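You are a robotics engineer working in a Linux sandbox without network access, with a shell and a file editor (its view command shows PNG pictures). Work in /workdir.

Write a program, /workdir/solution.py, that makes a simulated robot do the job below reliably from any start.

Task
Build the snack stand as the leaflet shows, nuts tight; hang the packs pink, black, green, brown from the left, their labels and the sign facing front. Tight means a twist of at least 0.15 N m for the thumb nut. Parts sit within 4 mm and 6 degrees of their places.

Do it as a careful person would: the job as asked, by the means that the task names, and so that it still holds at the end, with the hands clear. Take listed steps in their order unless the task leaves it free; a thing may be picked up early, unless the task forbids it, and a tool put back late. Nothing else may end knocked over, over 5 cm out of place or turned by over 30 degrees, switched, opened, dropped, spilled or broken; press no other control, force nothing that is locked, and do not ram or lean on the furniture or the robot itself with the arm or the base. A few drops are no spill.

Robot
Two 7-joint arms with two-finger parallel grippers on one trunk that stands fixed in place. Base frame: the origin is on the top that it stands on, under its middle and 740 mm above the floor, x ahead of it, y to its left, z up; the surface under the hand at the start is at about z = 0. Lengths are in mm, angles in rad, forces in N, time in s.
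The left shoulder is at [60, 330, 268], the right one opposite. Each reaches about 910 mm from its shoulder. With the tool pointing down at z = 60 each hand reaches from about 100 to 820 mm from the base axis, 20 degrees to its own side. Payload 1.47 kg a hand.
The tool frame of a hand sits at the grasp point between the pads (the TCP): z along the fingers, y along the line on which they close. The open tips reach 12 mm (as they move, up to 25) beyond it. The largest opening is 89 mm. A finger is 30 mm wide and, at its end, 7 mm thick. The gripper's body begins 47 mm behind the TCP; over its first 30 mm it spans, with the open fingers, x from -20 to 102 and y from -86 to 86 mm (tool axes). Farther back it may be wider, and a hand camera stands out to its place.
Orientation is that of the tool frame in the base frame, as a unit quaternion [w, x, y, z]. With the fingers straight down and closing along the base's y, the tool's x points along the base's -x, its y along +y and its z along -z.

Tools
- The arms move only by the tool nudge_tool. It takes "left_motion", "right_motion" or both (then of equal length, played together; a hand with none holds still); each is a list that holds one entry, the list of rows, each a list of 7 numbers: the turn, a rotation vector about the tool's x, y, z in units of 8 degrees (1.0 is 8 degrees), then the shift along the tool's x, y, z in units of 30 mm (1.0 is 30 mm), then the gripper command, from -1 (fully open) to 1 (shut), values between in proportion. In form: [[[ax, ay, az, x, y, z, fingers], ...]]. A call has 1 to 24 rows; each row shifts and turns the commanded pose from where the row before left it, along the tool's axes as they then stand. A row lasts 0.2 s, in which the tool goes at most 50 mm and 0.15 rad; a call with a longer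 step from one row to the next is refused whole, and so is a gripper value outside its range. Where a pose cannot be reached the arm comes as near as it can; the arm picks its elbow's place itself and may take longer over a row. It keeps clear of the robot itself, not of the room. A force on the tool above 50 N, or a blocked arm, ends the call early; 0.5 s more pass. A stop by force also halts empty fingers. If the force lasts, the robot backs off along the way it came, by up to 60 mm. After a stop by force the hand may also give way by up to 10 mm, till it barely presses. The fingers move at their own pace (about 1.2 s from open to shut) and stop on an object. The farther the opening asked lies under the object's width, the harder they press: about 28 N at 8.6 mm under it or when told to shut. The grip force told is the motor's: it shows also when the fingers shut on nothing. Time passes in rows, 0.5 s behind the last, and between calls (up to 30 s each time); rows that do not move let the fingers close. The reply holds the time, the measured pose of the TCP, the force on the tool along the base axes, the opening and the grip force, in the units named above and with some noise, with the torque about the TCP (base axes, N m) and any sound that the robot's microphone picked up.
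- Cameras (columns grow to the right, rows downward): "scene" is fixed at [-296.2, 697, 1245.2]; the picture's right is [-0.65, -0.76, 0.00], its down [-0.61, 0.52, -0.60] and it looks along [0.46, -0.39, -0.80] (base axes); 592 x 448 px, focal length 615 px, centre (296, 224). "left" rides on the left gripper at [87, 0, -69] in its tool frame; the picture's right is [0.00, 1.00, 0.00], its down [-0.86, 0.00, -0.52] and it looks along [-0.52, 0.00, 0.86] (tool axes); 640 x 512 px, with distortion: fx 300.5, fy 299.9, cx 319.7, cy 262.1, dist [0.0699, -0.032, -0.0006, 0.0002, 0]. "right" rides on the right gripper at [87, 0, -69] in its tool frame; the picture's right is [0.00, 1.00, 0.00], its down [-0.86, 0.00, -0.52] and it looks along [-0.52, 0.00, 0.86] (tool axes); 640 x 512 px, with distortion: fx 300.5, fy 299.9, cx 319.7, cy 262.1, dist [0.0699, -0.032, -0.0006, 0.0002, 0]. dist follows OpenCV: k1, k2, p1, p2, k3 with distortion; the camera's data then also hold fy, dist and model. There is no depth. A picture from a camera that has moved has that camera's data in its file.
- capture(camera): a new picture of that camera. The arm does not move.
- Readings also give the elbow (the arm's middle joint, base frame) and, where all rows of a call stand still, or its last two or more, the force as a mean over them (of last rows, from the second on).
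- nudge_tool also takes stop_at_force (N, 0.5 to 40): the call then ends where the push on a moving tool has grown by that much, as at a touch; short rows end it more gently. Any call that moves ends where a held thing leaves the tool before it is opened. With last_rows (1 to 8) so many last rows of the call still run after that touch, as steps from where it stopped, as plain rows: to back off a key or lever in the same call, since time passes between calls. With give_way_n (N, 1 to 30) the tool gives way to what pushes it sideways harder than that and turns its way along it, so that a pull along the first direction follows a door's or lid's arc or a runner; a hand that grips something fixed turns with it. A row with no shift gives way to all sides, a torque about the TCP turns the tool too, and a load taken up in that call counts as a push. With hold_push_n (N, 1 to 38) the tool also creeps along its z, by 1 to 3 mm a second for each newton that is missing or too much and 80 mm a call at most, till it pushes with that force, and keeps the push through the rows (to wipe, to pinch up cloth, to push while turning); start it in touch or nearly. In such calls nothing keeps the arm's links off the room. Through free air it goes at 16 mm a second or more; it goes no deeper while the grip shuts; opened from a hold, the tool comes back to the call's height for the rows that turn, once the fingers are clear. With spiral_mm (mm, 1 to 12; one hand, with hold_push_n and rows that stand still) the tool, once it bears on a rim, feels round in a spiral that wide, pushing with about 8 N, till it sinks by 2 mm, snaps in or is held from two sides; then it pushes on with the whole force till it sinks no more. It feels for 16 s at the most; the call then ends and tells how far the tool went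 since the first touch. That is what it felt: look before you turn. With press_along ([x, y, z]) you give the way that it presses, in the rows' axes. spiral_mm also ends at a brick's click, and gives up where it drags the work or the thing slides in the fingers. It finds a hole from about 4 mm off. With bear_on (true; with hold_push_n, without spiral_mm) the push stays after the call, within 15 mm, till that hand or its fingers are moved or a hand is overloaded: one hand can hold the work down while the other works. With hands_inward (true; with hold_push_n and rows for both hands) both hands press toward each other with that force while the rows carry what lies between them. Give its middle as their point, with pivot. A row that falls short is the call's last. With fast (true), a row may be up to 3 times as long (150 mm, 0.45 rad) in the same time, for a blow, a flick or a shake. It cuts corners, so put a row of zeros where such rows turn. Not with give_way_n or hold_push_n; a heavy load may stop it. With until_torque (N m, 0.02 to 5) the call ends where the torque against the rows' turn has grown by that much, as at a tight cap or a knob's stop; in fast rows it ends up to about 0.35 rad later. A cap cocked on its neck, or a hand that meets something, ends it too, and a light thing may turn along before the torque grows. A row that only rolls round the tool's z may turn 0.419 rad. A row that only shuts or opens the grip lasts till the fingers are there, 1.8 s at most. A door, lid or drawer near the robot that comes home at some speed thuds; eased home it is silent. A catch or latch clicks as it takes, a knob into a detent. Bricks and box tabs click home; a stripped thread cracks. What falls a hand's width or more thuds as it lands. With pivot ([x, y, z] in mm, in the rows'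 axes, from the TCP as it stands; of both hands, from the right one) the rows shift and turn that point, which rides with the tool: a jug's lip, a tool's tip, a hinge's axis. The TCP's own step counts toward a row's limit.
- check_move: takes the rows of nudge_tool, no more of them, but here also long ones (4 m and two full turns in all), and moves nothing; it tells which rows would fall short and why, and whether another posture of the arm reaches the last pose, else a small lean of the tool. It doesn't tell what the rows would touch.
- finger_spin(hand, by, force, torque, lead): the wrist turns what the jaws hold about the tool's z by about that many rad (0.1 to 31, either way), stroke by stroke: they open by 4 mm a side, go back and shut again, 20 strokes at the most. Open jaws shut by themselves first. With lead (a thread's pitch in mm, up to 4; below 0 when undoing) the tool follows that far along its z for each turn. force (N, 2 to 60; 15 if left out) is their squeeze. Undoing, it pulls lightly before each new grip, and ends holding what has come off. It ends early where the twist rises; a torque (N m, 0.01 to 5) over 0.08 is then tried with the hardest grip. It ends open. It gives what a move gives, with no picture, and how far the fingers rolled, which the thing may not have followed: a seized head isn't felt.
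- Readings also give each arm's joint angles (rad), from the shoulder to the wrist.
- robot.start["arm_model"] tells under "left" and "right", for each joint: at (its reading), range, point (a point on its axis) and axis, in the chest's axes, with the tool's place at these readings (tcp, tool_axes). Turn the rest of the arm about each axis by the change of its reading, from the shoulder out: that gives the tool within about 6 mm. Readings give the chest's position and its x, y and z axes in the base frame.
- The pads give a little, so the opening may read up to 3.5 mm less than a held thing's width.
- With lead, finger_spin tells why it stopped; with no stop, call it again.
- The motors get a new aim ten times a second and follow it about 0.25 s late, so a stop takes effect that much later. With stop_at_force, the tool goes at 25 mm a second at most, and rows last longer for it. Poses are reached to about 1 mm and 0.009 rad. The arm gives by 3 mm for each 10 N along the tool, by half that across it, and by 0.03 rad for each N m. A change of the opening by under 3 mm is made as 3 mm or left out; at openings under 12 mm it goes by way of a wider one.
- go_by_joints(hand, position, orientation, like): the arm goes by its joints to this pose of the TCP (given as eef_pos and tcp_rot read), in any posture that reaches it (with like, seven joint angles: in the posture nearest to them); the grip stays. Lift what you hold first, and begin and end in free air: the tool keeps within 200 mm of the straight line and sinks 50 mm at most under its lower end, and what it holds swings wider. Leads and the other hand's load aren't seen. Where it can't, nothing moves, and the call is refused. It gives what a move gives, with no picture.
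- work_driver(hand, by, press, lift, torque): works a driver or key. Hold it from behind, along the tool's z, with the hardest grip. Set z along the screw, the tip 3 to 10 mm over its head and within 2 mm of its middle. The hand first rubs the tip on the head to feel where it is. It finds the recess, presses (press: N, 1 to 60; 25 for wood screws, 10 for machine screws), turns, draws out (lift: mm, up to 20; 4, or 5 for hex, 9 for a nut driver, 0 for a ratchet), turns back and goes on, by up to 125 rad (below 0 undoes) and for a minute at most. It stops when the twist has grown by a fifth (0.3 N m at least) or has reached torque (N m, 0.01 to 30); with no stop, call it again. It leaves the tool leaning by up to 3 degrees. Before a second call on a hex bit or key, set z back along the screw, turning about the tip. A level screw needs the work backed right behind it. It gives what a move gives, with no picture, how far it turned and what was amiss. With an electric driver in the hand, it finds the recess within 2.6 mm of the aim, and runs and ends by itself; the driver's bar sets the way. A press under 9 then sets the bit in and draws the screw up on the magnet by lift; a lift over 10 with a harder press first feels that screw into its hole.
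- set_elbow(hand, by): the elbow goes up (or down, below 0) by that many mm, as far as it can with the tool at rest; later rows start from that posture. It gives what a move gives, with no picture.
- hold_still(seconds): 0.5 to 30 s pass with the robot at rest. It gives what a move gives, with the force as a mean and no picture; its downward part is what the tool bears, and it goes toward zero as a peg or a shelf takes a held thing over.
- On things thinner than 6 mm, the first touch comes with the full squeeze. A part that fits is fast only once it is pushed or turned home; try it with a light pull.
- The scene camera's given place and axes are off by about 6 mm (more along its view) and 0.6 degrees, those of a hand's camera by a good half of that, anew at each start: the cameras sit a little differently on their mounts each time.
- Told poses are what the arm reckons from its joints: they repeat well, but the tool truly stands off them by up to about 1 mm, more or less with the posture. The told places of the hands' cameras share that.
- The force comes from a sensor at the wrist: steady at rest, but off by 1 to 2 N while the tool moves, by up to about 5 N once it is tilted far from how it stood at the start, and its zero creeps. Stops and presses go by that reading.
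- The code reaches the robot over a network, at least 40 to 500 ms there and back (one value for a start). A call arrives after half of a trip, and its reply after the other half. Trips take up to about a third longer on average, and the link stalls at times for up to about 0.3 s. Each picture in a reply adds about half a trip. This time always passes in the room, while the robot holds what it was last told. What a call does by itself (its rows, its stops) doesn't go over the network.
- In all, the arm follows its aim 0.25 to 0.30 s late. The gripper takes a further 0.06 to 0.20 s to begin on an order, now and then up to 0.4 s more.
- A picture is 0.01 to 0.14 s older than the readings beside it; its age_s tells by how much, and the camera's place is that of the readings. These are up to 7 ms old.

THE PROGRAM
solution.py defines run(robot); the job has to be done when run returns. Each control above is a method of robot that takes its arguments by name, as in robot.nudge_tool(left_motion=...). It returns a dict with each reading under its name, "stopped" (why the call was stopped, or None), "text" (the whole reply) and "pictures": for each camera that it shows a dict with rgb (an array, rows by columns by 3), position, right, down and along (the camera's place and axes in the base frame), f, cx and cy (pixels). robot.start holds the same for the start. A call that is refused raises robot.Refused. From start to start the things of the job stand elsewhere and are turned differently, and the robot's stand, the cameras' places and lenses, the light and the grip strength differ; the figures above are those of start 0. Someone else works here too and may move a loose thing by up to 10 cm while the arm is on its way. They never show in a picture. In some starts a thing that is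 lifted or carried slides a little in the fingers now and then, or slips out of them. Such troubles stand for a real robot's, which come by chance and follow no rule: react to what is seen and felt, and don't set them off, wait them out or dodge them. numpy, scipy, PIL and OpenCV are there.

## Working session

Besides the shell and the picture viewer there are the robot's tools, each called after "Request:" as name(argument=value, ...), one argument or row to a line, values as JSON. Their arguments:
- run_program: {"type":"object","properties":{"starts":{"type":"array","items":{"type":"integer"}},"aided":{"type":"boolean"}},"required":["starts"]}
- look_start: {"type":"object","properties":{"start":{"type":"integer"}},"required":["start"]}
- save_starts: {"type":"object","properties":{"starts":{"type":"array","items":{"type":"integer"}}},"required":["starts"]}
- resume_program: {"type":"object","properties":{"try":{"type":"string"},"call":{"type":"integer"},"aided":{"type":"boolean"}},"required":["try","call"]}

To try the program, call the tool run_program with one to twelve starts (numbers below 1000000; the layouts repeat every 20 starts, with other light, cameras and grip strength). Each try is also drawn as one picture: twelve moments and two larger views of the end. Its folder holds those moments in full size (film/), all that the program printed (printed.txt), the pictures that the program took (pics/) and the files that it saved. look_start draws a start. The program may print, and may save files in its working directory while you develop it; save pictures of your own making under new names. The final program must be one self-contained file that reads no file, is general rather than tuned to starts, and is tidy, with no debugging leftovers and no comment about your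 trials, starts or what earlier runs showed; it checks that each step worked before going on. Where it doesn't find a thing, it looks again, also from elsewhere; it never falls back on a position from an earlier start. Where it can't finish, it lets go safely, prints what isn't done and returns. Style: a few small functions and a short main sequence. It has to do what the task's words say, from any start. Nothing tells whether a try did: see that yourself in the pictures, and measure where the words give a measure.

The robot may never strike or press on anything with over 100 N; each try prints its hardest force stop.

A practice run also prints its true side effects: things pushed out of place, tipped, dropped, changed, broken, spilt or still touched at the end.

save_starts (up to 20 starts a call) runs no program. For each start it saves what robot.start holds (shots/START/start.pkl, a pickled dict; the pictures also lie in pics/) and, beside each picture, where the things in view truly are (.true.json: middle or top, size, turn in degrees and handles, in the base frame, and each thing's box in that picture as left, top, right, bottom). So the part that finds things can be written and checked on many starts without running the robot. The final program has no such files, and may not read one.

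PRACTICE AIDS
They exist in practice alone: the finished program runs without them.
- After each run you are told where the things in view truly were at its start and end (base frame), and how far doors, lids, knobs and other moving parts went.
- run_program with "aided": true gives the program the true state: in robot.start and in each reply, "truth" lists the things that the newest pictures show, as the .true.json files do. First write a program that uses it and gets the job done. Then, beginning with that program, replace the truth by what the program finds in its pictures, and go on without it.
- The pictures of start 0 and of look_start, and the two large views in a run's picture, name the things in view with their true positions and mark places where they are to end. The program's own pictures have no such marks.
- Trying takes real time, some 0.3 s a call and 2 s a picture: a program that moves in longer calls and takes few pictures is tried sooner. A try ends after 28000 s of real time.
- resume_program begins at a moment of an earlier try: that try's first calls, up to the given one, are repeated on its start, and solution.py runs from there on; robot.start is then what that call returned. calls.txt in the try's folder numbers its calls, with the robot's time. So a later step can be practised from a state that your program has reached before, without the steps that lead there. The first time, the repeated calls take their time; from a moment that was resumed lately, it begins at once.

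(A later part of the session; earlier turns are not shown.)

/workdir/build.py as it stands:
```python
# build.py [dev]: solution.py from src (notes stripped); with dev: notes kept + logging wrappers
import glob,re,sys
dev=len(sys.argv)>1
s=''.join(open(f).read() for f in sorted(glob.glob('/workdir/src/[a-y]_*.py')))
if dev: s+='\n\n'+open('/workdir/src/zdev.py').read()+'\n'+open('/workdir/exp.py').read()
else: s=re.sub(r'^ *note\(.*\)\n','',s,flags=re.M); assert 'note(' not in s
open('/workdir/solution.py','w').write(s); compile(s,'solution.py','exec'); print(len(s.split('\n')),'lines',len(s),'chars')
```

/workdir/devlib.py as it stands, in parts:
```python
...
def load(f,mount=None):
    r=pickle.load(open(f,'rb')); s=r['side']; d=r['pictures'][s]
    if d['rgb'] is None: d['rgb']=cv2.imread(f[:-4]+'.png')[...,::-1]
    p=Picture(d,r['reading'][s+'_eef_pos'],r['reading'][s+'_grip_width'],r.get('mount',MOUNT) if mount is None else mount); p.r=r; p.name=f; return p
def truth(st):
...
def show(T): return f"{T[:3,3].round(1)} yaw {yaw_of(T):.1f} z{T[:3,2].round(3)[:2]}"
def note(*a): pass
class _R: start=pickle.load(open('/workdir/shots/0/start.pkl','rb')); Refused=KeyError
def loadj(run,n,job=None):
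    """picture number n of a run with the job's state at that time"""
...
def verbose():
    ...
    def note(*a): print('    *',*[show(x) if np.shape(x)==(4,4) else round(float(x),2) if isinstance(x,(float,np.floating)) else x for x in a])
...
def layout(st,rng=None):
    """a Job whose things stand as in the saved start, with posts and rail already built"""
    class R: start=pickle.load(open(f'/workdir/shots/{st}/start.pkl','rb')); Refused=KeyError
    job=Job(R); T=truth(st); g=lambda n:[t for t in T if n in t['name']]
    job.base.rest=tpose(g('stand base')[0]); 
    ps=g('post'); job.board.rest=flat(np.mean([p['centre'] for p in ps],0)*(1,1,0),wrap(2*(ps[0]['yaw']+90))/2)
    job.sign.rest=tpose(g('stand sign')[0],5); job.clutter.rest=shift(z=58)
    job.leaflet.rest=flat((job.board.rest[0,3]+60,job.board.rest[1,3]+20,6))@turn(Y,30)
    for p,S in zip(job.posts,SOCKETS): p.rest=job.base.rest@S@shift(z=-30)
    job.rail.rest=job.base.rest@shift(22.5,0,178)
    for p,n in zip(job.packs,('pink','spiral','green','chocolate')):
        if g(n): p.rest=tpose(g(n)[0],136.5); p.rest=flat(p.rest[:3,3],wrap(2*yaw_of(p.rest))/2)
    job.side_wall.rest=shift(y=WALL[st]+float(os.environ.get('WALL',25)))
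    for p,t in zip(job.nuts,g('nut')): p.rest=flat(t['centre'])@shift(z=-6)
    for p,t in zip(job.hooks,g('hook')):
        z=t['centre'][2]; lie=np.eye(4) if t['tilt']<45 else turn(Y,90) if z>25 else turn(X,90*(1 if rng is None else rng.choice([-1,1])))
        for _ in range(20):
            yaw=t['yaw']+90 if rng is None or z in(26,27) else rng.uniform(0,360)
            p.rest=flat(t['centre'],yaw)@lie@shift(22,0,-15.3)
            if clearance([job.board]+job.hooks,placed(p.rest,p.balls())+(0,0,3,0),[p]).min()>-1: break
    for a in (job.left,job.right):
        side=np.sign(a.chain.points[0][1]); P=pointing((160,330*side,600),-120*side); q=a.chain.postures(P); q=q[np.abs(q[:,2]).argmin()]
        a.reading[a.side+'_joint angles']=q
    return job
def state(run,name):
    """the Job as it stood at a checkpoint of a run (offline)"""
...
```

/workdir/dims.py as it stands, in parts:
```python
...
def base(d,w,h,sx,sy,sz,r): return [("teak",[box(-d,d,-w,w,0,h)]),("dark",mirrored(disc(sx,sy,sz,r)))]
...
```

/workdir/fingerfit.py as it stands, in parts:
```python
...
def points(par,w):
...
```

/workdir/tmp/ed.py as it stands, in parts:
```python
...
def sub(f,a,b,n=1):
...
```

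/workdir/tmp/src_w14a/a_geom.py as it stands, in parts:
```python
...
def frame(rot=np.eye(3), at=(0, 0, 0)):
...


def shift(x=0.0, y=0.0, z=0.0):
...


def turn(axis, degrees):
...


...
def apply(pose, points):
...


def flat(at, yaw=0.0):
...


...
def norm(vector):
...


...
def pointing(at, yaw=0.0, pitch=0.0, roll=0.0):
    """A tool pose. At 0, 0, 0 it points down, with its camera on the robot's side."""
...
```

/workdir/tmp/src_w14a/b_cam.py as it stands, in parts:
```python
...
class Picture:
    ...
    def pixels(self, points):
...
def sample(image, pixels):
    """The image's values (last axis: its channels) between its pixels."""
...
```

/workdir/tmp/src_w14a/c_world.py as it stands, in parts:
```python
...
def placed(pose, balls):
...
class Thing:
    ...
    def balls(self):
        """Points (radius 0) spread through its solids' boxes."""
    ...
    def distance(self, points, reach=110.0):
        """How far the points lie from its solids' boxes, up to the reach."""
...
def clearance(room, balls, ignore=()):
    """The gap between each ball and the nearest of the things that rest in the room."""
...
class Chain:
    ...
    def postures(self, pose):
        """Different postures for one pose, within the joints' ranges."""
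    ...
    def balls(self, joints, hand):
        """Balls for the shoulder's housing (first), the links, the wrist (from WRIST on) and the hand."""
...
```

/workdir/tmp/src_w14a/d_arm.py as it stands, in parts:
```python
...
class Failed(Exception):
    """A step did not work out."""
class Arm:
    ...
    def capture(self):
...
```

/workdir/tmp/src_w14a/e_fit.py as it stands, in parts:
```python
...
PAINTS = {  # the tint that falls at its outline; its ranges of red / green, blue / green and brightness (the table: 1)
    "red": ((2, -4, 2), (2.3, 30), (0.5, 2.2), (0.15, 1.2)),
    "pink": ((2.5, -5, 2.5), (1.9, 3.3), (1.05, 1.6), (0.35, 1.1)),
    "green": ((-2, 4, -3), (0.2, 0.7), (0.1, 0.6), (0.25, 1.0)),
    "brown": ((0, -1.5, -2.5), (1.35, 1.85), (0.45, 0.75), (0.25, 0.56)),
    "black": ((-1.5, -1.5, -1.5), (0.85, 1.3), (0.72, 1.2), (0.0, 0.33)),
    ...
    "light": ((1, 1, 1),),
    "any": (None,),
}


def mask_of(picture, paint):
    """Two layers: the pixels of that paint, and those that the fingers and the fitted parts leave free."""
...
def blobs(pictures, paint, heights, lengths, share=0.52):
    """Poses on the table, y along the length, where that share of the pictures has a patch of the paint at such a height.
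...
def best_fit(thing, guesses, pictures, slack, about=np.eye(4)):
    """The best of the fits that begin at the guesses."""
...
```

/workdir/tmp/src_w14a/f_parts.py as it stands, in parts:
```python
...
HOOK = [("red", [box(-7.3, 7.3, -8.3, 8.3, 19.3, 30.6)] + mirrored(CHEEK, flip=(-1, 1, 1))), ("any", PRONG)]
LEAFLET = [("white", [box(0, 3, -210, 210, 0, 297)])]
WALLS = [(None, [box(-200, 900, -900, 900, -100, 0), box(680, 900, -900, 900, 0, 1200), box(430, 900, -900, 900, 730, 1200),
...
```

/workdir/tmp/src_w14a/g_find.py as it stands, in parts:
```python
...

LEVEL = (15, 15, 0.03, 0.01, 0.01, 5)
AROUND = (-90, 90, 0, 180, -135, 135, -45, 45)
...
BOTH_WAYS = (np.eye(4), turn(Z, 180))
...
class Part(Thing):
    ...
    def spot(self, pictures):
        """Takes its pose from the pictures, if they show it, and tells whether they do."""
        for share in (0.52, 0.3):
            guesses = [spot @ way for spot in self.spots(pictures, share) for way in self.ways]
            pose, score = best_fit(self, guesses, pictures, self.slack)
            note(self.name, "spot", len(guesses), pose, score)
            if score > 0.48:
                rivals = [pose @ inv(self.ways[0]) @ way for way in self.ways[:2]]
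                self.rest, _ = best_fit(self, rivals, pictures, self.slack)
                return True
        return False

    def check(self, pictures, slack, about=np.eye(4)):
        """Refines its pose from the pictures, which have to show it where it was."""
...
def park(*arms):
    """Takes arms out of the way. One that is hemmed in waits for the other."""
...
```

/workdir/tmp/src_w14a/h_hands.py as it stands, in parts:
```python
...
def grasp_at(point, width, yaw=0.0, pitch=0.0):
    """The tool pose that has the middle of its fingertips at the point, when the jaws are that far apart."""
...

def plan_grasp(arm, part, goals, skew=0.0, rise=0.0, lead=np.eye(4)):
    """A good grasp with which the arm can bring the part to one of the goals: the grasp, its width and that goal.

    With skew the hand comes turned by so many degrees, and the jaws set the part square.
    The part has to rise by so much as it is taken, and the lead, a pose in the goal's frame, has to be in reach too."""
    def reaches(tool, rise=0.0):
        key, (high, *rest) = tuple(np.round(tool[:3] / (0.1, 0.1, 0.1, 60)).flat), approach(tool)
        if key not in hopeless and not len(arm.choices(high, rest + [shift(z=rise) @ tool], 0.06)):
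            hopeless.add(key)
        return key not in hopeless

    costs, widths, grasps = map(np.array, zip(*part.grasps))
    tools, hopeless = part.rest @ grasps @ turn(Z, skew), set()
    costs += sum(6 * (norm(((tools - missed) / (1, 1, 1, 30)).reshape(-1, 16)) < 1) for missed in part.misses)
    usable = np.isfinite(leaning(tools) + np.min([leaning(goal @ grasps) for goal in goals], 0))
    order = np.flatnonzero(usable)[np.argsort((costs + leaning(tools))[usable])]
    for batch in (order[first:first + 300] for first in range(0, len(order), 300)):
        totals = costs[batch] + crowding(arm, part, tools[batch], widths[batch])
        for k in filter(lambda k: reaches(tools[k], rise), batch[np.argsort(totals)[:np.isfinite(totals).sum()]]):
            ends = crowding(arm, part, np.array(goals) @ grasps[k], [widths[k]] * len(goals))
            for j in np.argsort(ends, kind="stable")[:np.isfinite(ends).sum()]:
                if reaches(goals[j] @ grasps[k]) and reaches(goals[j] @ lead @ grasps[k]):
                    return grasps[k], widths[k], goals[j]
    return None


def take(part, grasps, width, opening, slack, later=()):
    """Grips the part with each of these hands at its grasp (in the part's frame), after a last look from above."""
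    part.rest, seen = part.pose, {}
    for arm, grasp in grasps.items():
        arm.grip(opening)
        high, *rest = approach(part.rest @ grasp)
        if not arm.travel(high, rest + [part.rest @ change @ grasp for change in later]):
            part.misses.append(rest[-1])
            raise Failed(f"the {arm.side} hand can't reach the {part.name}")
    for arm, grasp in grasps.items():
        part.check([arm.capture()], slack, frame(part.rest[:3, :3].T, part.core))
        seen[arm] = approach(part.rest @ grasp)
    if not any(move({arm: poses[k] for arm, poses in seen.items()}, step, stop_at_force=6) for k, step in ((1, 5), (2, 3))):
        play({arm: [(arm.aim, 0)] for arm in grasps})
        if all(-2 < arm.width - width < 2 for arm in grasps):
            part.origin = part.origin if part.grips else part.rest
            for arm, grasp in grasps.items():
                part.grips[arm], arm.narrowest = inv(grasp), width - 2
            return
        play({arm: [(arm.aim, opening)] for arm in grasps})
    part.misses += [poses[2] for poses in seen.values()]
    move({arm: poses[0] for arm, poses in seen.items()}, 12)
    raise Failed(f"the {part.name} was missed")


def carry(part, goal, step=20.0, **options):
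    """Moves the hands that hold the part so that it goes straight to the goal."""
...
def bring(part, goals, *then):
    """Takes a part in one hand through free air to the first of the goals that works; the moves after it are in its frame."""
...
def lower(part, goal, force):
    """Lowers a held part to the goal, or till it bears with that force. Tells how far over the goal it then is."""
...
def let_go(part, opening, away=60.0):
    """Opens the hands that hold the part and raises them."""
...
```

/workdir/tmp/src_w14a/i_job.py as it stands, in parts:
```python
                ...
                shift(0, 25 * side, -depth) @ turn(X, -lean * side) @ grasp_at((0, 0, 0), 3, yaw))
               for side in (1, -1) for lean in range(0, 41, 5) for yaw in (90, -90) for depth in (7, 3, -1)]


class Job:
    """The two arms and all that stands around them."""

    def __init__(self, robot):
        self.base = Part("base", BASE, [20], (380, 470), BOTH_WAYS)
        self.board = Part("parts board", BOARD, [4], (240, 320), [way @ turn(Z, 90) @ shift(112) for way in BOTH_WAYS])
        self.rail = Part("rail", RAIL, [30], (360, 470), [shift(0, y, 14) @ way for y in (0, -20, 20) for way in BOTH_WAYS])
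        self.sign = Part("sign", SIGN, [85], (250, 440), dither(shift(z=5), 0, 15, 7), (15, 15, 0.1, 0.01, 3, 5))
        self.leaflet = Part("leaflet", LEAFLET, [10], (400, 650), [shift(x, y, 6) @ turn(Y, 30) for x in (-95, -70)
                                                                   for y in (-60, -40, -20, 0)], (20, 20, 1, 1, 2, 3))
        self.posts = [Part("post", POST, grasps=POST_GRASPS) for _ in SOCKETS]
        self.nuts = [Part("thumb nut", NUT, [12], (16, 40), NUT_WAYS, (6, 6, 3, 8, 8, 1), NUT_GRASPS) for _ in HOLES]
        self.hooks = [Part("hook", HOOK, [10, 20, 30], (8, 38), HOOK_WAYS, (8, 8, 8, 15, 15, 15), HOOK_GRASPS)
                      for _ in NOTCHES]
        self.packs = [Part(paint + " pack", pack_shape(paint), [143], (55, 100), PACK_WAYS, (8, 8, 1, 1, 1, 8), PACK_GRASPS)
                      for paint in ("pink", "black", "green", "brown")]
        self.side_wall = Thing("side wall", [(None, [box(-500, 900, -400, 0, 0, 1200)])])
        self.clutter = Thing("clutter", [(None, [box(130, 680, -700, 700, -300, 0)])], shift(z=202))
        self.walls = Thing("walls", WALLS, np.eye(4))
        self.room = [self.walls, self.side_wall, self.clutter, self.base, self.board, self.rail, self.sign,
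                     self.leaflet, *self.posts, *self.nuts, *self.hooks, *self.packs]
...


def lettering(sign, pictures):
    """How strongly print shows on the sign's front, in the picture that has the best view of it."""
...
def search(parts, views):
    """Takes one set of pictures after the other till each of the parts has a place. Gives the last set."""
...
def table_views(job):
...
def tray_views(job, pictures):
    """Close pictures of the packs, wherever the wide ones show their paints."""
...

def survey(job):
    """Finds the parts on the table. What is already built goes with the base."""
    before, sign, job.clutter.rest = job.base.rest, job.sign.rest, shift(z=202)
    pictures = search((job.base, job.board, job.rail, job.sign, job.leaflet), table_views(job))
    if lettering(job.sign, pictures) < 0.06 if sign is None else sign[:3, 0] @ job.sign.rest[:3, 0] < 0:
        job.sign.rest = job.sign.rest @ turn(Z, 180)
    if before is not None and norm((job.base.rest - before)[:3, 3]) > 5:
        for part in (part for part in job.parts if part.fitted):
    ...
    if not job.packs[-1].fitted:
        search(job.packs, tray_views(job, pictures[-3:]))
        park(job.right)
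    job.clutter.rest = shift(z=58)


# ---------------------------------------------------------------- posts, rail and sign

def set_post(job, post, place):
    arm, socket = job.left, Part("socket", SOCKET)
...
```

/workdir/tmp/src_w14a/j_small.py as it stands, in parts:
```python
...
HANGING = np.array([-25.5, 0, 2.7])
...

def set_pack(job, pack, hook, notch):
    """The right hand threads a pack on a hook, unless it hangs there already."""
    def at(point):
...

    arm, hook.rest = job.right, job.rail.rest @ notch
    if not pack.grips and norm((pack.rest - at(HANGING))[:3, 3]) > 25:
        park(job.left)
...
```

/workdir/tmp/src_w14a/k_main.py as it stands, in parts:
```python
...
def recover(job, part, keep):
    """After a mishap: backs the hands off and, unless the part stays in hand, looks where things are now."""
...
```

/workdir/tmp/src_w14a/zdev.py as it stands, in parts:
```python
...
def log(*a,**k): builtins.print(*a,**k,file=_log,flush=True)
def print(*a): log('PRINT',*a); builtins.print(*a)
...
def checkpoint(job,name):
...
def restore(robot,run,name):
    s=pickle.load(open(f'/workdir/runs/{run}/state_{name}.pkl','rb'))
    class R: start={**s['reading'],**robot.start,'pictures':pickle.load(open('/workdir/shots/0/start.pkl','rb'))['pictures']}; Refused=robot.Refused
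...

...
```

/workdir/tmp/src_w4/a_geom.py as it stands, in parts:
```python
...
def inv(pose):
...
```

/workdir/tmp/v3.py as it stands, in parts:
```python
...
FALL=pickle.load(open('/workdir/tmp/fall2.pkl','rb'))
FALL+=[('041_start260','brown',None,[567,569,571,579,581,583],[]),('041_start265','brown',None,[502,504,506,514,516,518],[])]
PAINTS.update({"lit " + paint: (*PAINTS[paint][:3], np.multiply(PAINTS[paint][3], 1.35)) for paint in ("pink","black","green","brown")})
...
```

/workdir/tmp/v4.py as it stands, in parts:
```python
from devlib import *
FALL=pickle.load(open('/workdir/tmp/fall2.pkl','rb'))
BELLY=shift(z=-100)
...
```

```bash
cd /workdir && cat tmp/ed.py && cat > tmp/e1.py <<'E'
from ed import sub
sub('e_fit','''    "any": (None,),
}
''','''    "any": (None,),
}
PACK_PAINTS = ("pink", "black", "green", "brown")
PAINTS.update({"lit " + paint: (*PAINTS[paint][:3], np.multiply(PAINTS[paint][3], 1.35)) for paint in PACK_PAINTS})
''')
sub('f_parts','''LEAFLET = [''','''POUCH = shift(z=-95)
LEAFLET = [''')
sub('g_find','''LEVEL = (15,''','''SEEN = 0.48
LEVEL = (15,''')
sub('g_find','''            pose, score = best_fit(self, guesses, pictures, self.slack)
            note(self.name, "spot", len(guesses), pose, score)
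            if score > 0.48:''','''            pose, self.score = best_fit(self, guesses, pictures, self.slack)
            note(self.name, "spot", len(guesses), pose, self.score)
            if self.score > SEEN:''')
sub('h_hands','''def plan_grasp(arm, part, goals, skew=0.0, rise=0.0, lead=np.eye(4)):''','''def plan_grasp(arm, part, goals, skew=0.0, rise=0.0, lead=np.eye(4), grasps=()):''')
sub('h_hands','''zip(*part.grasps))''','''zip(*grasps or part.grasps))''')
sub('h_hands','''def take(part, grasps, width, opening, slack, later=()):
    """Grips the part with each of these hands at its grasp (in the part's frame), after a last look from above."""''','''def take(part, grasps, width, opening, slack, later=(), leeway=2.0):
    """Grips the part with each of these hands at its grasp (in the part's frame); with slack, after a last look at it."""''')
sub('h_hands','''        part.check([arm.capture()], slack, frame(part.rest[:3, :3].T, part.core))
''','''        if slack:
            part.check([arm.capture()], slack, frame(part.rest[:3, :3].T, part.core))
''')
sub('h_hands','''if all(-2 < arm.width - width < 2 for arm in grasps):''','''if all(abs(arm.width - width) < leeway for arm in grasps):''')
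sub('h_hands','''inv(grasp), width - 2
''','''inv(grasp), width - leeway
''')
sub('i_job','''for yaw in (90, -90) for depth in (7, 3, -1)]
''','''for yaw in (90, -90) for depth in (7, 3, -1)]
PACK_LIES = [[way @ shift(-90, 0, 17) @ turn(Y, tilt) @ inv(POUCH) for tilt in (94, 82)] for way in BOTH_WAYS]
POUCH_GRASPS = [(abs(up) / 20, 70.0, POUCH @ grasp_at(up * Z, 66, yaw, pitch * side))
                for up in (0, -15, 20) for yaw in (0, 180) for pitch in (35, 45, 55) for side in (1, -1)]
''')
sub('i_job','''for paint in ("pink", "black", "green", "brown")]''','''for paint in PACK_PAINTS]''')
sub('i_job','''def survey(job):
    """Finds the parts on the table. What is already built goes with the base."""
    before, sign, job.clutter.rest = job.base.rest, job.sign.rest, shift(z=202)
    pictures = search((job.base, job.board, job.rail, job.sign, job.leaflet), table_views(job))
    if lettering(job.sign, pictures) < 0.06 if sign is None else sign[:3, 0] @ job.sign.rest[:3, 0] < 0:
        job.sign.rest = job.sign.rest @ turn(Z, 180)
''','''def find_fallen(job, pack, pictures):
    """Looks for a pack that lies flat. Of two ways in which its header fits, the pouch is likelier near its last place."""
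    def likeliest(pictures):
        fits = [best_fit(pack, [spot @ lie for lie in lies], pictures, (2, 8, 8, 8, 5, 3), POUCH)
                for spot in spots for lies in PACK_LIES]
        return max(fits, key=lambda found: found[1] - norm((found[0] @ POUCH - pack.rest)[:2, 3]) / 2000)

    spots = [spot for spot in blobs(pictures, "lit " + pack.shape[0][0], [10, 28], pack.lengths)
             if min(part.distance(spot[:3, 3]) for part in (job.base, job.board, job.sign)) > 15]
    if spots:
        pose, score = likeliest(pictures + look(job.right, likeliest(pictures)[0][:3, 3], 260, count=3))
        note(pack.name, "fallen", pose, score)
        if score > SEEN:
            pack.rest = pose @ turn(Z, np.degrees(np.arctan(pose[2, 1] / pose[2, 0])))


def survey(job):
    """Finds the parts on the table. What is already built goes with the base, and what has two like faces keeps its front."""
    before, job.clutter.rest = job.base.rest, shift(z=202)
    fronts = {part: part.rest for part in (job.sign, *job.packs) if part.rest is not None}
    pictures = search((job.base, job.board, job.rail, job.sign, job.leaflet), table_views(job))
    if job.sign not in fronts and lettering(job.sign, pictures) < 0.06:
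        job.sign.rest = job.sign.rest @ turn(Z, 180)
''')
sub('i_job','''        search(job.packs, tray_views(job, pictures[-3:]))
        park(job.right)
    job.clutter.rest = shift(z=58)
''','''        search(job.packs, tray_views(job, pictures[-3:]))
    job.clutter.rest = shift(z=58)
    for pack in (pack for pack in job.packs if not pack.fitted and pack.score <= SEEN):
        find_fallen(job, pack, pictures[-3:])
    for part in (part for part, pose in fronts.items() if pose[:3, 1] @ part.rest[:3, 1] < 0):
        part.rest = part.rest @ turn(Z, 180)
    park(job.right)
''')
sub('j_small','''def set_pack(job, pack, hook, notch):''','''def stand_up(job, pack):
    """Takes a lying pack by the sides of its pouch, and stands it where one stood before or where it lay on the bare table."""
    arm = job.right
    if not pack.grips:
        places = [other.origin[:3, 3] for other in job.packs if other.origin is not None and other.origin[2, 2] > 0.9]
        places += [np.r_[apply(pack.rest, -60 * Z)[:2], 132.5]] * (pack.rest[2, 3] < 18)
        goals = [flat(place, yaw) for yaw in sorted(range(-180, 180, 30), key=abs) for place in places]
        goals = [goal for goal in goals if clearance(job.parts, placed(goal, pack.balls()), [pack]).min() > 8]
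        if not (goals and (plan := plan_grasp(arm, pack, goals, rise=80, lead=shift(z=80), grasps=POUCH_GRASPS))):
            raise Failed(f"there is no room to stand the {pack.name} up")
        grasp, width, pack.goal = plan
        note("stand up", pack.rest @ grasp, pack.goal, pack.goal @ grasp)
        take(pack, {arm: grasp}, width, 89, None, [inv(pack.rest) @ shift(z=80) @ pack.rest], 14)
        carry(pack, shift(z=80) @ pack.pose, 10)
    bring(pack, [shift(z=70) @ pack.goal], shift(z=-75), shift(z=55))
    lower(pack, shift(z=-10) @ pack.goal, 3)
    let_go(pack, 89, 125)
    park(arm)
    survey(job)


def set_pack(job, pack, hook, notch):''')
sub('j_small','''    if not pack.grips and norm((pack.rest - at(HANGING))''','''    if (pack.origin if pack.grips else pack.rest)[2, 2] < 0.7:
        stand_up(job, pack)
    if not pack.grips and norm((pack.rest - at(HANGING))''')
E
PYTHONPATH=tmp python tmp/e1.py && cat > tmp/v6.py <<'E'
from devlib import *
verbose()
FALL=pickle.load(open('/workdir/tmp/fall2.pkl','rb'))
FALL+=[('041_start260','brown',None,[567,569,571,579,581,583],[]),('041_start265','brown',None,[502,504,506,514,516,518],[])]
class Stop(Exception): pass
def take(*a): raise Stop
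for run,paint,true,wide,close in FALL:
    name='toppled' if run<'041_z' and False or run.startswith('042') else 's14'
    job=state(run,name); s=pickle.load(open(f'/workdir/runs/{run}/state_{name}.pkl','rb'))
    for t,e in zip(job.room,s['extra']): t.__dict__.update(e)
    pack=job.packs[PACK_PAINTS.index(paint)]
    if pack.origin is None: pack.origin=pack.rest
    pack.rest=shift(z=58)@pack.origin
    P=[loadj(run,n) for n in wide[-3:]]; C=[loadj(run,n) for n in close]
    for p in P+C: p.screens=[s for s in p.screens if not(s[0] and s[0].name==paint+' pack')]
    look=lambda *a,**k: C
    for a in job.arms:
        side=np.sign(a.chain.points[0][1]); Pk=pointing((160,330*side,600),-120*side); q=a.chain.postures(Pk); a.reading[a.side+'_joint angles']=q[np.abs(q[:,2]).argmin()]; a.reading[a.side+'_grip_width']=89
    print(run,paint,show(true) if true is not None else '','wall',job.side_wall.rest[1,3]); t0=time.time()
    find_fallen(job,pack,P)
    if pack.rest[2,2]<.7:
        if pack.origin[:3,1]@pack.rest[:3,1]<0: pack.rest=pack.rest@turn(Z,180)
        try: stand_up(job,pack)
        except Stop: print('   ok',round(time.time()-t0))
        except Failed as e: print('   ',e,round(time.time()-t0))
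E
./py tmp/v6.py
```

```text
import sys
def sub(f,a,b,n=1):
    p='/workdir/src/'+f+('' if f.endswith('.py') else '.py'); s=open(p).read()
    assert s.count(a)>=1,(f,a[:60]); assert n==0 or s.count(a)==n,(f,a[:60],s.count(a))
    open(p,'w').write(s.replace(a,b))
def between(f,start,end,b):
    p='/workdir/src/'+f+('' if f.endswith('.py') else '.py'); s=open(p).read(); i=s.index(start); j=s.index(end,i) if end else len(s)
    open(p,'w').write(s[:i]+b+s[j:])
042_start100 black [ 194.1 -448.6   27.9] yaw 96.5 z[-0.   -0.97] wall -579.0Traceback (most recent call last):
  File "/workdir/tmp/v6.py", line 20, in <module>
    find_fallen(job,pack,P)
    ~~~~~~~~~~~^^^^^^^^^^^^
  File "/workdir/src/i_job.py", line 100, in find_fallen
    pose, score = likeliest(pictures + look(job.right, likeliest(pictures)[0][:3, 3], 260, count=3))
                                       ~~~~^^^^^^^^^^^^^^^^^^^^^^^^^^^^^^^^^^^^^^^^^^^^^^^^^^^^^^^^
  File "/workdir/src/g_find.py", line 73, in look
    and clearance(arm.room, placed(pose, ANY_OPENING)).min() > 8 and arm.travel(pose):
                                                                     ~~~~~~~~~~^^^^^^
  File "/workdir/src/d_arm.py", line 181, in travel
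    self.swing(leg)
    ~~~~~~~~~~^^^^^
  File "/workdir/src/d_arm.py", line 161, in swing
    stopped = self.call("go_by_joints", hand=self.side, position=end[:3, 3].tolist(),
                        orientation=[w, x, y, z], like=goal.tolist())
  File "/workdir/src/d_arm.py", line 46, in call
    self.reading.update(getattr(self.robot, control)(**arguments))
                        ~~~~~~~^^^^^^^^^^^^^^^^^^^^^
AttributeError: type object 'R' has no attribute 'go_by_joints'
```

```bash
cd /workdir && sed -i 's/^def take(\*a): raise Stop/import devlib as D\ndef take(*a): raise Stop\nD.take=take/; s/    look=lambda/    D.look=lambda/' tmp/v6.py && ./py tmp/v6.py
```

```text
042_start100 black [ 194.1 -448.6   27.9] yaw 96.5 z[-0.   -0.97] wall -579.0
    * black pack fallen [ 194.4 -448.2   28.8] yaw -70.4 z[ 0.   -0.99] 0.59Traceback (most recent call last):
  File "/workdir/tmp/v6.py", line 25, in <module>
    try: stand_up(job,pack)
         ~~~~~~~~^^^^^^^^^^
  File "/workdir/src/j_small.py", line 219, in stand_up
    places += [np.r_[apply(pack.rest, -60 * Z)[:2], 132.5]] * (pack.rest[2, 3] < 18)
              ~~~~~~~~~~~~~~~~~~~~~~~~~~~~~~~~~~~~~~~~~~~~~~^~~~~~~~~~~~~~~~~~~~~~~~
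TypeError: can't multiply sequence by non-int of type 'numpy.bool'
```

```bash
cd /workdir && cat > tmp/e1.py <<'E'
from ed import sub
sub('j_small','''        places += [np.r_[apply(pack.rest, -60 * Z)[:2], 132.5]] * (pack.rest[2, 3] < 18)
''','''        places += [np.r_[apply(pack.rest, -60 * Z)[:2], 132.5]] if pack.rest[2, 3] < 18 else []
''')
E
PYTHONPATH=tmp python tmp/e1.py && ./py tmp/v6.py
```

```text
042_start100 black [ 194.1 -448.6   27.9] yaw 96.5 z[-0.   -0.97] wall -579.0
    * black pack fallen [ 194.4 -448.2   28.8] yaw -70.4 z[ 0.   -0.99] 0.59
    there is no room to stand the black pack up 1
042_start102 green [ 459.8 -665.5    7.5] yaw -71.1 z[-0.31 -0.95] wall -723.0
    * green pack fallen [ 459.8 -665.4    7.7] yaw 101.7 z[-0.31 -0.95] 0.71
    there is no room to stand the green pack up 1
042_start103 black [  32.9 -437.8    8.2] yaw -97.6 z[-0.84  0.54] wall -624.0
    * black pack fallen [263.8 342.5  37.5] yaw -88.8 z[ 0.28 -0.94] 0.45
042_start106 black [ 428.2 -526.4    9.4] yaw -150.6 z[ 0.88 -0.47] wall -573.0
    * black pack fallen [ 422.3 -531.9   15.3] yaw 75.0 z[ 0.97 -0.26] 0.57
    there is no room to stand the black pack up 1
042_start106 green [ 442.1 -492.    10. ] yaw -16.3 z[-0.24 -0.97] wall -573.0
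    * green pack fallen [ 442.  -492.3    9.9] yaw 150.9 z[-0.24 -0.97] 0.7
    there is no room to stand the green pack up 1
042_start112 pink [ 521.1 -401.6   14.7] yaw 93.4 z[0.95 0.32] wall -579.0
    * pink pack fallen [ 521.1 -401.5   14.9] yaw 104.8 z[0.95 0.32] 0.67
    * stand up [ 460.5 -422.3   29.8] yaw -161.1 z[-0.53 -0.18] [ 464.3 -421.   132.5] yaw 30.0 z[0. 0.] [ 450.5 -428.9   68.6] yaw -150.0 z[0.71 0.41]
   ok 1
042_start112 black [ 98.1 -70.6   9.9] yaw 73.4 z[-0.34  0.93] wall -579.0
    * black pack fallen [ 97.9 -70.9   9.5] yaw -125.7 z[-0.34  0.94] 0.49
    there is no room to stand the black pack up 1
042_start117 black [ 328.1 -516.3    9.6] yaw -97.2 z[ 0.93 -0.36] wall -624.0
    * black pack fallen [ 328.2 -516.3    9.8] yaw -124.9 z[ 0.93 -0.36] 0.66
    * stand up [ 250.5 -486.    27.7] yaw -21.3 z[-0.55  0.22] [ 240.9 -380.3  135.3] yaw 60.0 z[0. 0.] [ 232.9 -394.    51.5] yaw 60.0 z[0.41 0.71]
   ok 1
042_start117 brown [ 239.4 -488.6   31.9] yaw 53.6 z[-0.08 -0.97] wall -624.0
    * brown pack fallen [ 239.5 -488.7   32. ] yaw -128.6 z[-0.09 -0.98] 0.68
    * stand up [ 246.8 -403.7   33.2] yaw -95.0 z[0.04 0.42] [ 240.9 -380.3  135.3] yaw 90.0 z[0. 0.] [ 240.9 -364.3   51.5] yaw -90.0 z[-0.   -0.82]
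   ok 1
041_start260 brown  wall -570.0
    * brown pack fallen [ 295.  -244.6   27.9] yaw 94.1 z[-0.48  0.87] 0.6
    * stand up [ 336.5 -318.8   35.6] yaw 119.2 z[ 0.24 -0.43] [ 326.2 -324.4  136. ] yaw 0.0 z[0. 0.] [ 342.2 -324.4   52.1] yaw 180.0 z[-0.82  0.  ]
   ok 1
041_start265 brown  wall -573.0
    * brown pack fallen [ 137.4 -218.6   20.6] yaw 124.1 z[-0.37  0.93] 0.68
    there is no room to stand the brown pack up 1
```

```bash
cd /workdir && grep "^== " runs/042_start1{12,17}/log.txt && cat > exp.py <<'E'
def run(robot):
    try:
        x=robot.start['right_eef_pos']; 
        name,order=RUN
        job=restore(robot,name,'toppled')
        for p in job.packs:
            if p.rest is None: p.rest=shift(z=58)@p.origin
        survey(job)
        for k in order:
            pack=job.packs[k]; log('-- pack',pack.name,show(pack.rest))
            for attempt in range(3):
                try:
                    if attempt: recover(job,pack,True)
                    if (pack.origin if pack.grips else pack.rest)[2,2]<.7: stand_up(job,pack)
                    log('-- now',show(pack.rest),pack.score); break
                except Failed as e: print(pack.name,e)
        checkpoint(job,'end')
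    except Exception as e:
        log(traceback.format_exc()); builtins.print('CRASH',repr(e)[:200])
RUN=('042_start117',(3,1))
E
python build.py dev
```

```text
runs/042_start112/log.txt:== s0 after call 29 t75.3 cpu93
runs/042_start112/log.txt:== toppled after call 61 t136.6 cpu96
runs/042_start112/log.txt:== end after call 101 t206.2 cpu102
runs/042_start117/log.txt:== s0 after call 30 t86.2 cpu93
runs/042_start117/log.txt:== toppled after call 54 t139.0 cpu95
runs/042_start117/log.txt:== end after call 87 t203.7 cpu99
1850 lines 95672 chars
```

Request:
resume_program(
  try="042_start117",
  call=54,
  aided=false,
)

```text
start 117: the program ran to its end; ended at 547 s after 156 calls; force stops 0; side effects: none; picture: runs/043_start117/film.png
truly, at the start (base frame, mm): stand base middle [274.0, -76.0, 18.0], turned -94.0 degrees; post middle [465.0, 300.0, 101.0], turned -91.0 degrees; post middle [464.0, 236.0, 101.0], turned -91.0 degrees; notched rail middle [401.0, -92.0, 29.0], turned 86.0 degrees; stand sign middle [488.0, -58.0, 50.0], turned -91.0 degrees; hook middle [407.0, 215.0, 23.0], turned 178.0 degrees; pink wafer hang pack middle [364.0, -394.0, 77.0], turned -97.0 degrees; hook middle [301.0, 239.0, 27.0], turned -91.0 degrees; spiral biscuit hang pack middle [241.0, -380.0, 77.0], turned -97.0 degrees; hook middle [377.0, 302.0, 26.0], turned -91.0 degrees; green wafer hang pack middle [425.0, -402.0, 77.0], turned -97.0 degrees; hook middle [484.0, 341.0, 16.0], turned 86.0 degrees; chocolate wafer hang pack middle [303.0, -387.0, 77.0], turned -97.0 degrees; thumb nut middle [209.0, 293.0, 8.0], turned 19.0 degrees; thumb nut middle [237.0, 240.0, 10.0], turned -91.0 degrees; rail rest middle [452.0, -57.0, 13.0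], turned -91.0 degrees
truly, at the end (base frame, mm): stand base middle [274.0, -76.0, 18.0], turned -94.0 degrees; post middle [465.0, 300.0, 101.0], turned -91.0 degrees; post middle [464.0, 236.0, 101.0], turned -91.0 degrees; notched rail middle [401.0, -92.0, 29.0], turned 86.0 degrees; stand sign middle [488.0, -58.0, 50.0], turned -91.0 degrees; hook middle [407.0, 215.0, 23.0], turned 178.0 degrees; pink wafer hang pack middle [363.0, -396.0, 77.0], turned -96.0 degrees; hook middle [301.0, 239.0, 27.0], turned -91.0 degrees; spiral biscuit hang pack middle [273.0, -493.0, 14.0], turned -112.0 degrees; hook middle [377.0, 302.0, 26.0], turned -91.0 degrees; green wafer hang pack middle [425.0, -403.0, 77.0], turned -96.0 degrees; hook middle [484.0, 341.0, 16.0], turned 86.0 degrees; chocolate wafer hang pack middle [245.0, -428.0, 27.0], turned -4.0 degrees; thumb nut middle [209.0, 293.0, 8.0], turned 19.0 degrees; thumb nut middle [237.0, 240.0, 10.0], turned -91.0 degrees
black pack the black pack was missed
black pack the black pack was missed
black pack there is no room to stand the black pack up
```

```bash
cd /workdir && grep -nE "fallen|stand up|PRINT|^-- |nudge|spot" runs/043_start117/log.txt | grep -vE "base|board|rail|sign|leaflet" | cut -c1-230
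```

```text
1:  #55 l nudge1 t139.9 p[160.1 329.3 600.5] y-120.1 z[-0.002 -0.001] w88.8/0 F[0.  0.3 0.3] M[-0.05 -0.01 -0.02]    
9:  #63 r nudge1 t156.9 p[ 160.7 -330.2  599.4] y120.1 z[-0.001 -0.002] w88.8/0 F[-0.2 -0.4  0. ] M[ 0.07 -0.04 -0.01]    
38:    * pink pack spot 7 [ 364.5 -394.6  135.9] y-6.9 z[-0.039  0.006] 0.9
39:    * black pack spot 0 [0. 0. 0.] y0.0 z[0. 0.] 0.0
40:    * black pack spot 0 [0. 0. 0.] y0.0 z[0. 0.] 0.0
41:    * green pack spot 7 [ 426.3 -401.9  136.5] y-6.7 z[-0.039  0.009] 0.85
42:    * brown pack spot 14 [ 154.  -439.3  136.7] y-1.7 z[ 0.    -0.001] 0.49
55:    * black pack fallen [ 327.4 -515.9   10.2] y-115.5 z[ 0.934 -0.357] 0.64
57:-- pack brown pack [ 153.9 -439.3  136.7] y-0.7 z[0.001 0.001]
58:-- now [ 153.9 -439.3  136.7] y-0.7 z[0.001 0.001] 0.49225655029481097
59:-- pack black pack [ 327.4 -515.9   10.2] y159.1 z[ 0.934 -0.357]
60:    * stand up [ 249.2 -486.    26.7] y-20.9 z[-0.54   0.206] [ 240.9 -380.3  135.3] y-90.0 z[0. 0.] [ 240.9 -364.3   51.5] y-90.0 z[ 0.    -0.819]
61:  #94 r nudge1 t246.1 p[ 159.7 -330.   600. ] y120.1 z[ 0.003 -0.002] w88.8/0 F[-0.5  0.2 -0.4] M[-0.02 -0.08 -0.01]    
64:  #97 r nudge10 t252.1 p[ 249.2 -486.2   51.3] y159.1 z[-0.541  0.206] w88.8/0 F[-1.6 -0.1 -0.2] M[ 0.02 -0.18 -0.07]  {'stop_at_force': 6}  
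65:  #98 r nudge9 t253.8 p[ 249.8 -486.1   44.3] y159.4 z[-0.539  0.209] w88.8/0 F[-0.8  0.1  0. ] M[ 0.01 -0.08 -0.02]  {'stop_at_force': 6} stopped in row 5 (right hand): the force on the tool changed by as much as was asked; th
66:  #99 r nudge5 t255.5 p[ 249.  -486.    98.1] y159.3 z[-0.537  0.207] w88.8/0 F[-1.3  0.2  0. ] M[-0.03 -0.15 -0.03]    
67:PRINT black pack the black pack was missed
68:  #100 r nudge13 t258.8 p[ 248.9 -486.2  159. ] y159.4 z[-0.538  0.207] w88.8/0 F[-1.2 -0.2 -0.3] M[ 0.04 -0.12 -0.07]  {'stop_at_force': 10}  
70:  #102 l nudge1 t262.7 p[160.  330.1 600.4] y-119.7 z[0. 0.] w88.8/0 F[0.3 0.1 0.1] M[-0.03  0.04 -0.01]    
78:  #110 r nudge1 t278.7 p[ 160.1 -329.9  600.2] y120.3 z[ 0.002 -0.001] w88.8/0 F[-0.6 -0.1 -0.4] M[ 0.02 -0.09 -0.01]    
110:    * pink pack spot 7 [ 363.1 -395.6  136. ] y-6.4 z[-0.009  0.004] 0.85
111:    * black pack spot 0 [0. 0. 0.] y0.0 z[0. 0.] 0.0
112:    * black pack spot 0 [0. 0. 0.] y0.0 z[0. 0.] 0.0
113:    * green pack spot 7 [ 425.2 -402.7  136.5] y-6.2 z[-0.036  0.009] 0.85
114:    * brown pack spot 14 [ 151.5 -427.7  136.4] y-1.0 z[ 0.001 -0.001] 0.41
115:    * brown pack spot 21 [ 151.5 -427.7  136.4] y-1.0 z[ 0.001 -0.001] 0.41
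129:    * black pack fallen [ 317.8 -512.2   11.4] y-76.0 z[-0.929  0.365] 0.66
136:    * brown pack fallen [ 241.5 -481.5   34. ] y120.8 z[0.094 0.978] 0.67
138:    * stand up [ 376.1 -535.1   31.5] y-21.5 z[ 0.583 -0.229] [ 240.9 -380.3  135.3] y-120.0 z[0. 0.] [ 232.9 -394.    71.5] y-120.0 z[0.41  0.709]
139:  #151 r nudge1 t391.6 p[ 160.  -330.4  600. ] y120.0 z[0.001 0.002] w88.8/0 F[-0.3 -0.3  0. ] M[ 0.06 -0.05 -0.01]    
143:  #155 r nudge9 t399.9 p[ 376.3 -535.    56.5] y158.4 z[ 0.585 -0.228] w88.8/0 F[-0.2 -0.6 -0.5] M[ 0.06 -0.07  0.04]  {'stop_at_force': 6}  
144:  #156 r nudge9 t402.4 p[ 376.2 -535.6   31.5] y158.4 z[ 0.585 -0.228] w88.8/0 F[-0.1 -0.4 -0.7] M[ 0.03 -0.06  0.02]  {'stop_at_force': 6}  
145:  #157 r nudge1 t404.5 p[ 376.3 -535.5   31.4] y158.4 z[ 0.585 -0.228] w0.0/18 F[ 0.1 -0.5 -0.7] M[ 0.04 -0.05  0.03]    
146:  #158 r nudge1 t406.6 p[ 376.2 -535.6   31.3] y158.4 z[ 0.585 -0.228] w88.4/0 F[-0.1 -0.3 -0.8] M[ 0.02 -0.08  0.02]    
147:  #159 r nudge6 t408.5 p[ 376.5 -535.2   97.3] y158.5 z[ 0.583 -0.228] w88.4/0 F[ 0.1 -0.1 -0.4] M[ 0.01 -0.03  0.  ]    
148:PRINT black pack the black pack was missed
149:  #160 r nudge13 t411.8 p[ 376.3 -535.4  157.3] y158.4 z[ 0.585 -0.228] w88.4/0 F[ 0.  -0.1 -0.8] M[ 0.   -0.07  0.  ]  {'stop_at_force': 10}  
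152:  #163 l nudge1 t416.9 p[160.1 329.8 599.8] y-119.7 z[0. 0.] w88.8/0 F[ 0.   0.6 -0.3] M[-0.11  0.01 -0.01]    
162:  #173 r nudge1 t434.1 p[ 160.4 -330.1  600.1] y120.3 z[0.001 0.002] w88.4/0 F[-0.6  0.  -0.4] M[ 0.01 -0.1  -0.02]    
193:    * pink pack spot 7 [ 363.4 -395.8  136.1] y-6.2 z[-0.009  0.001] 0.86
194:    * black pack spot 0 [0. 0. 0.] y0.0 z[0. 0.] 0.0
195:    * black pack spot 0 [0. 0. 0.] y0.0 z[0. 0.] 0.0
196:    * green pack spot 7 [ 425.6 -403.   136.8] y-6.2 z[-0.032  0.009] 0.85
197:    * brown pack spot 7 [ 80.  -24.4 136.5] y51.4 z[-0. -0.] 0.29
198:    * brown pack spot 14 [ 80.  -24.4 136.5] y51.4 z[-0. -0.] 0.29
211:    * black pack fallen [ 328.  -516.2   11.1] y-149.0 z[ 0.931 -0.361] 0.64
218:    * brown pack fallen [ 240.8 -488.9   31.3] y-134.6 z[-0.049 -0.987] 0.69
220:PRINT black pack there is no room to stand the black pack up
```

```bash
cd /workdir && cat runs/03[678]*/log.txt runs/041*/log.txt | grep "pack spot" | awk '{print $2, $NF}' | sort -k1,1 -k2,2n | awk '{a[$1]=a[$1]" "$2} END{for(k in a) print k, substr(a[k],1,200)}'; cat > tmp/v7.py <<'E'
from devlib import *
FALL=pickle.load(open('/workdir/tmp/fall2.pkl','rb'))
FALL=[(r,p,t,w[-3:],c) for r,p,t,w,c in FALL]
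FALL+=[('041_start260','brown',flat((295,-244.6,27.9),119)@turn(Y,84),[579,581,583],[]),('041_start265','brown',flat((137.4,-218.6,20.6),112)@turn(Y,88),[514,516,518],[])]
grid=np.array([[(0,y,z) for y in range(-20,21,2)] for z in range(-120,-70,2)],float)
for run,paint,true,wide,close in FALL:
    P=[loadj(run,n) for n in wide+close]; yaw=np.degrees(np.arctan2(true[1,2],true[0,2])); out=[]
    for flip in (0,180):
        pose=flat(np.r_[true[:2,3],28],yaw+flip)@turn(Y,90); r=[]
        for p in P:
            px=p.pixels(apply(pose,grid)); fr=sample(mask_of(p,'pink'),px)[...,1]
            if fr.mean()>.9:
                v=sample(cv2.GaussianBlur(p.even,(0,0),.8),px).mean(2); r.append(np.median(np.abs(v[:,3:]-v[:,:-3]))/v.mean())
        out.append(np.array(r)*100)
    print(run,paint,*out)
E
./py tmp/v7.py
```

```text
brown  0.0 0.0 0.0 0.0 0.0 0.0 0.0 0.0 0.0 0.0 0.0 0.0 0.0 0.0 0.1 0.24 0.29 0.35 0.76 0.78 0.78 0.79 0.79 0.8 0.8 0.8 0.81 0.81 0.82 0.82 0.82 0.82 0.82 0.82 0.82 0.82 0.83 0.83 0.83 0.83 0.83 0.84 0.84 0.
pink  0.79 0.8 0.8 0.81 0.82 0.82 0.82 0.82 0.83 0.83 0.83 0.83 0.83 0.83 0.83 0.83 0.83 0.83 0.84 0.84 0.84 0.84 0.84 0.84 0.84 0.84 0.84 0.85 0.85 0.85 0.85 0.85 0.85 0.85 0.85 0.85 0.85 0.85 0.85 0.85 0
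black  0.71 0.76 0.79 0.8 0.8 0.81 0.81 0.82 0.82 0.82 0.82 0.82 0.82 0.82 0.83 0.83 0.83 0.83 0.83 0.83 0.83 0.83 0.83 0.83 0.83 0.83 0.84 0.84 0.84 0.84 0.85 0.85 0.85 0.85 0.85 0.85 0.85 0.86 0.86 0.86 0
green  0.23 0.27 0.8 0.82 0.83 0.83 0.83 0.83 0.83 0.84 0.84 0.84 0.84 0.84 0.84 0.84 0.84 0.84 0.84 0.84 0.84 0.84 0.84 0.84 0.85 0.85 0.85 0.85 0.85 0.85 0.85 0.85 0.85 0.85 0.85 0.85 0.85 0.85 0.85 0.86 
042_start100 black [ 4.95  5.01  5.55 14.44  7.56] [1.08 1.22 1.11]
042_start102 green [ 5.73  8.42 15.14 12.16 20.22] [0.38 0.59 1.03 0.69]
042_start103 black [4.3  7.18 5.68] [0.95 0.77 1.58 1.22]
042_start106 black [4.14 4.25 4.32 6.04] [10.6   8.85]
042_start106 green [ 6.72  9.04 12.12 16.38 12.29 23.6 ] [1.69 1.15 0.73 1.77 1.51]
042_start112 pink [ 7.53  7.22  8.5  12.96 28.24 18.1 ] [0.88 1.01 1.02 0.93]
042_start112 black [7.62 6.24 6.09 9.69 6.67] [3.63 3.1 ]
042_start117 black [4.57 4.25 4.   3.29 4.03] [1.05 1.09 0.93 0.99]
042_start117 brown [ 6.24  8.22  8.19  9.35 13.01 12.62] [1.52 1.32 1.88 1.31]
041_start260 brown [6.28 7.23] [8.25 7.46 7.76]
041_start265 brown [8.66 7.6 ] []
```

```bash
cd /workdir && cat > tmp/e1.py <<'E'
from ed import sub
sub('i_job','''def find_fallen(job, pack, pictures):''','''def find_fallen(job, pack, last, pictures):''')
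sub('i_job','''norm((found[0] @ POUCH - pack.rest)[:2, 3]) / 2000)''','''norm(((found[0] - last) @ POUCH)[:2, 3]) / 1000)''')
sub('i_job','''    for pack in (pack for pack in job.packs if not pack.fitted and pack.score <= SEEN):
        find_fallen(job, pack, pictures[-3:])
''','''    for pack in (pack for pack in job.packs if pack in fronts and not pack.fitted and pack.score < 0.65):
        find_fallen(job, pack, fronts[pack], pictures[-3:])
''')
E
PYTHONPATH=tmp python tmp/e1.py && sed -i 's/find_fallen(job,pack,P)/find_fallen(job,pack,pack.rest,P)/' tmp/v6.py && python build.py dev
```

```text
1850 lines 95707 chars
```

Request:
resume_program(
  try="042_start117",
  call=54,
  aided=false,
)

```text
start 117: the program ran to its end; ended at 848 s after 261 calls; force stops 0; side effects: none; picture: runs/044_start117/film.png
truly, at the start (base frame, mm): stand base middle [274.0, -76.0, 18.0], turned -94.0 degrees; post middle [465.0, 300.0, 101.0], turned -91.0 degrees; post middle [464.0, 236.0, 101.0], turned -91.0 degrees; notched rail middle [401.0, -92.0, 29.0], turned 86.0 degrees; stand sign middle [488.0, -58.0, 50.0], turned -91.0 degrees; hook middle [407.0, 215.0, 23.0], turned 178.0 degrees; pink wafer hang pack middle [364.0, -394.0, 77.0], turned -97.0 degrees; hook middle [301.0, 239.0, 27.0], turned -91.0 degrees; spiral biscuit hang pack middle [241.0, -380.0, 77.0], turned -97.0 degrees; hook middle [377.0, 302.0, 26.0], turned -91.0 degrees; green wafer hang pack middle [425.0, -402.0, 77.0], turned -97.0 degrees; hook middle [484.0, 341.0, 16.0], turned 86.0 degrees; chocolate wafer hang pack middle [303.0, -387.0, 77.0], turned -97.0 degrees; thumb nut middle [209.0, 293.0, 8.0], turned 19.0 degrees; thumb nut middle [237.0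, 240.0, 10.0], turned -91.0 degrees; rail rest middle [452.0, -57.0, 13.0], turned -91.0 degrees
truly, at the end (base frame, mm): stand base middle [274.0, -76.0, 18.0], turned -94.0 degrees; post middle [465.0, 300.0, 101.0], turned -91.0 degrees; post middle [464.0, 236.0, 101.0], turned -91.0 degrees; notched rail middle [401.0, -92.0, 29.0], turned 86.0 degrees; stand sign middle [488.0, -58.0, 50.0], turned -91.0 degrees; hook middle [407.0, 215.0, 23.0], turned 178.0 degrees; pink wafer hang pack middle [367.0, -395.0, 77.0], turned -97.0 degrees; hook middle [301.0, 239.0, 27.0], turned -91.0 degrees; spiral biscuit hang pack middle [273.0, -493.0, 14.0], turned -112.0 degrees; hook middle [377.0, 302.0, 26.0], turned -91.0 degrees; green wafer hang pack middle [429.0, -402.0, 77.0], turned -97.0 degrees; hook middle [484.0, 341.0, 16.0], turned 86.0 degrees; chocolate wafer hang pack middle [246.0, -425.0, 27.0], turned -4.0 degrees; thumb nut middle [209.0, 293.0, 8.0], turned 19.0 degrees; thumb nut middle [237.0, 240.0, 10.0], turned -91.0 degrees
brown pack the brown pack was missed
brown pack the brown pack was missed
brown pack the brown pack was missed
black pack there is no room to stand the black pack up
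black pack there is no room to stand the black pack up
black pack there is no room to stand the black pack up
```

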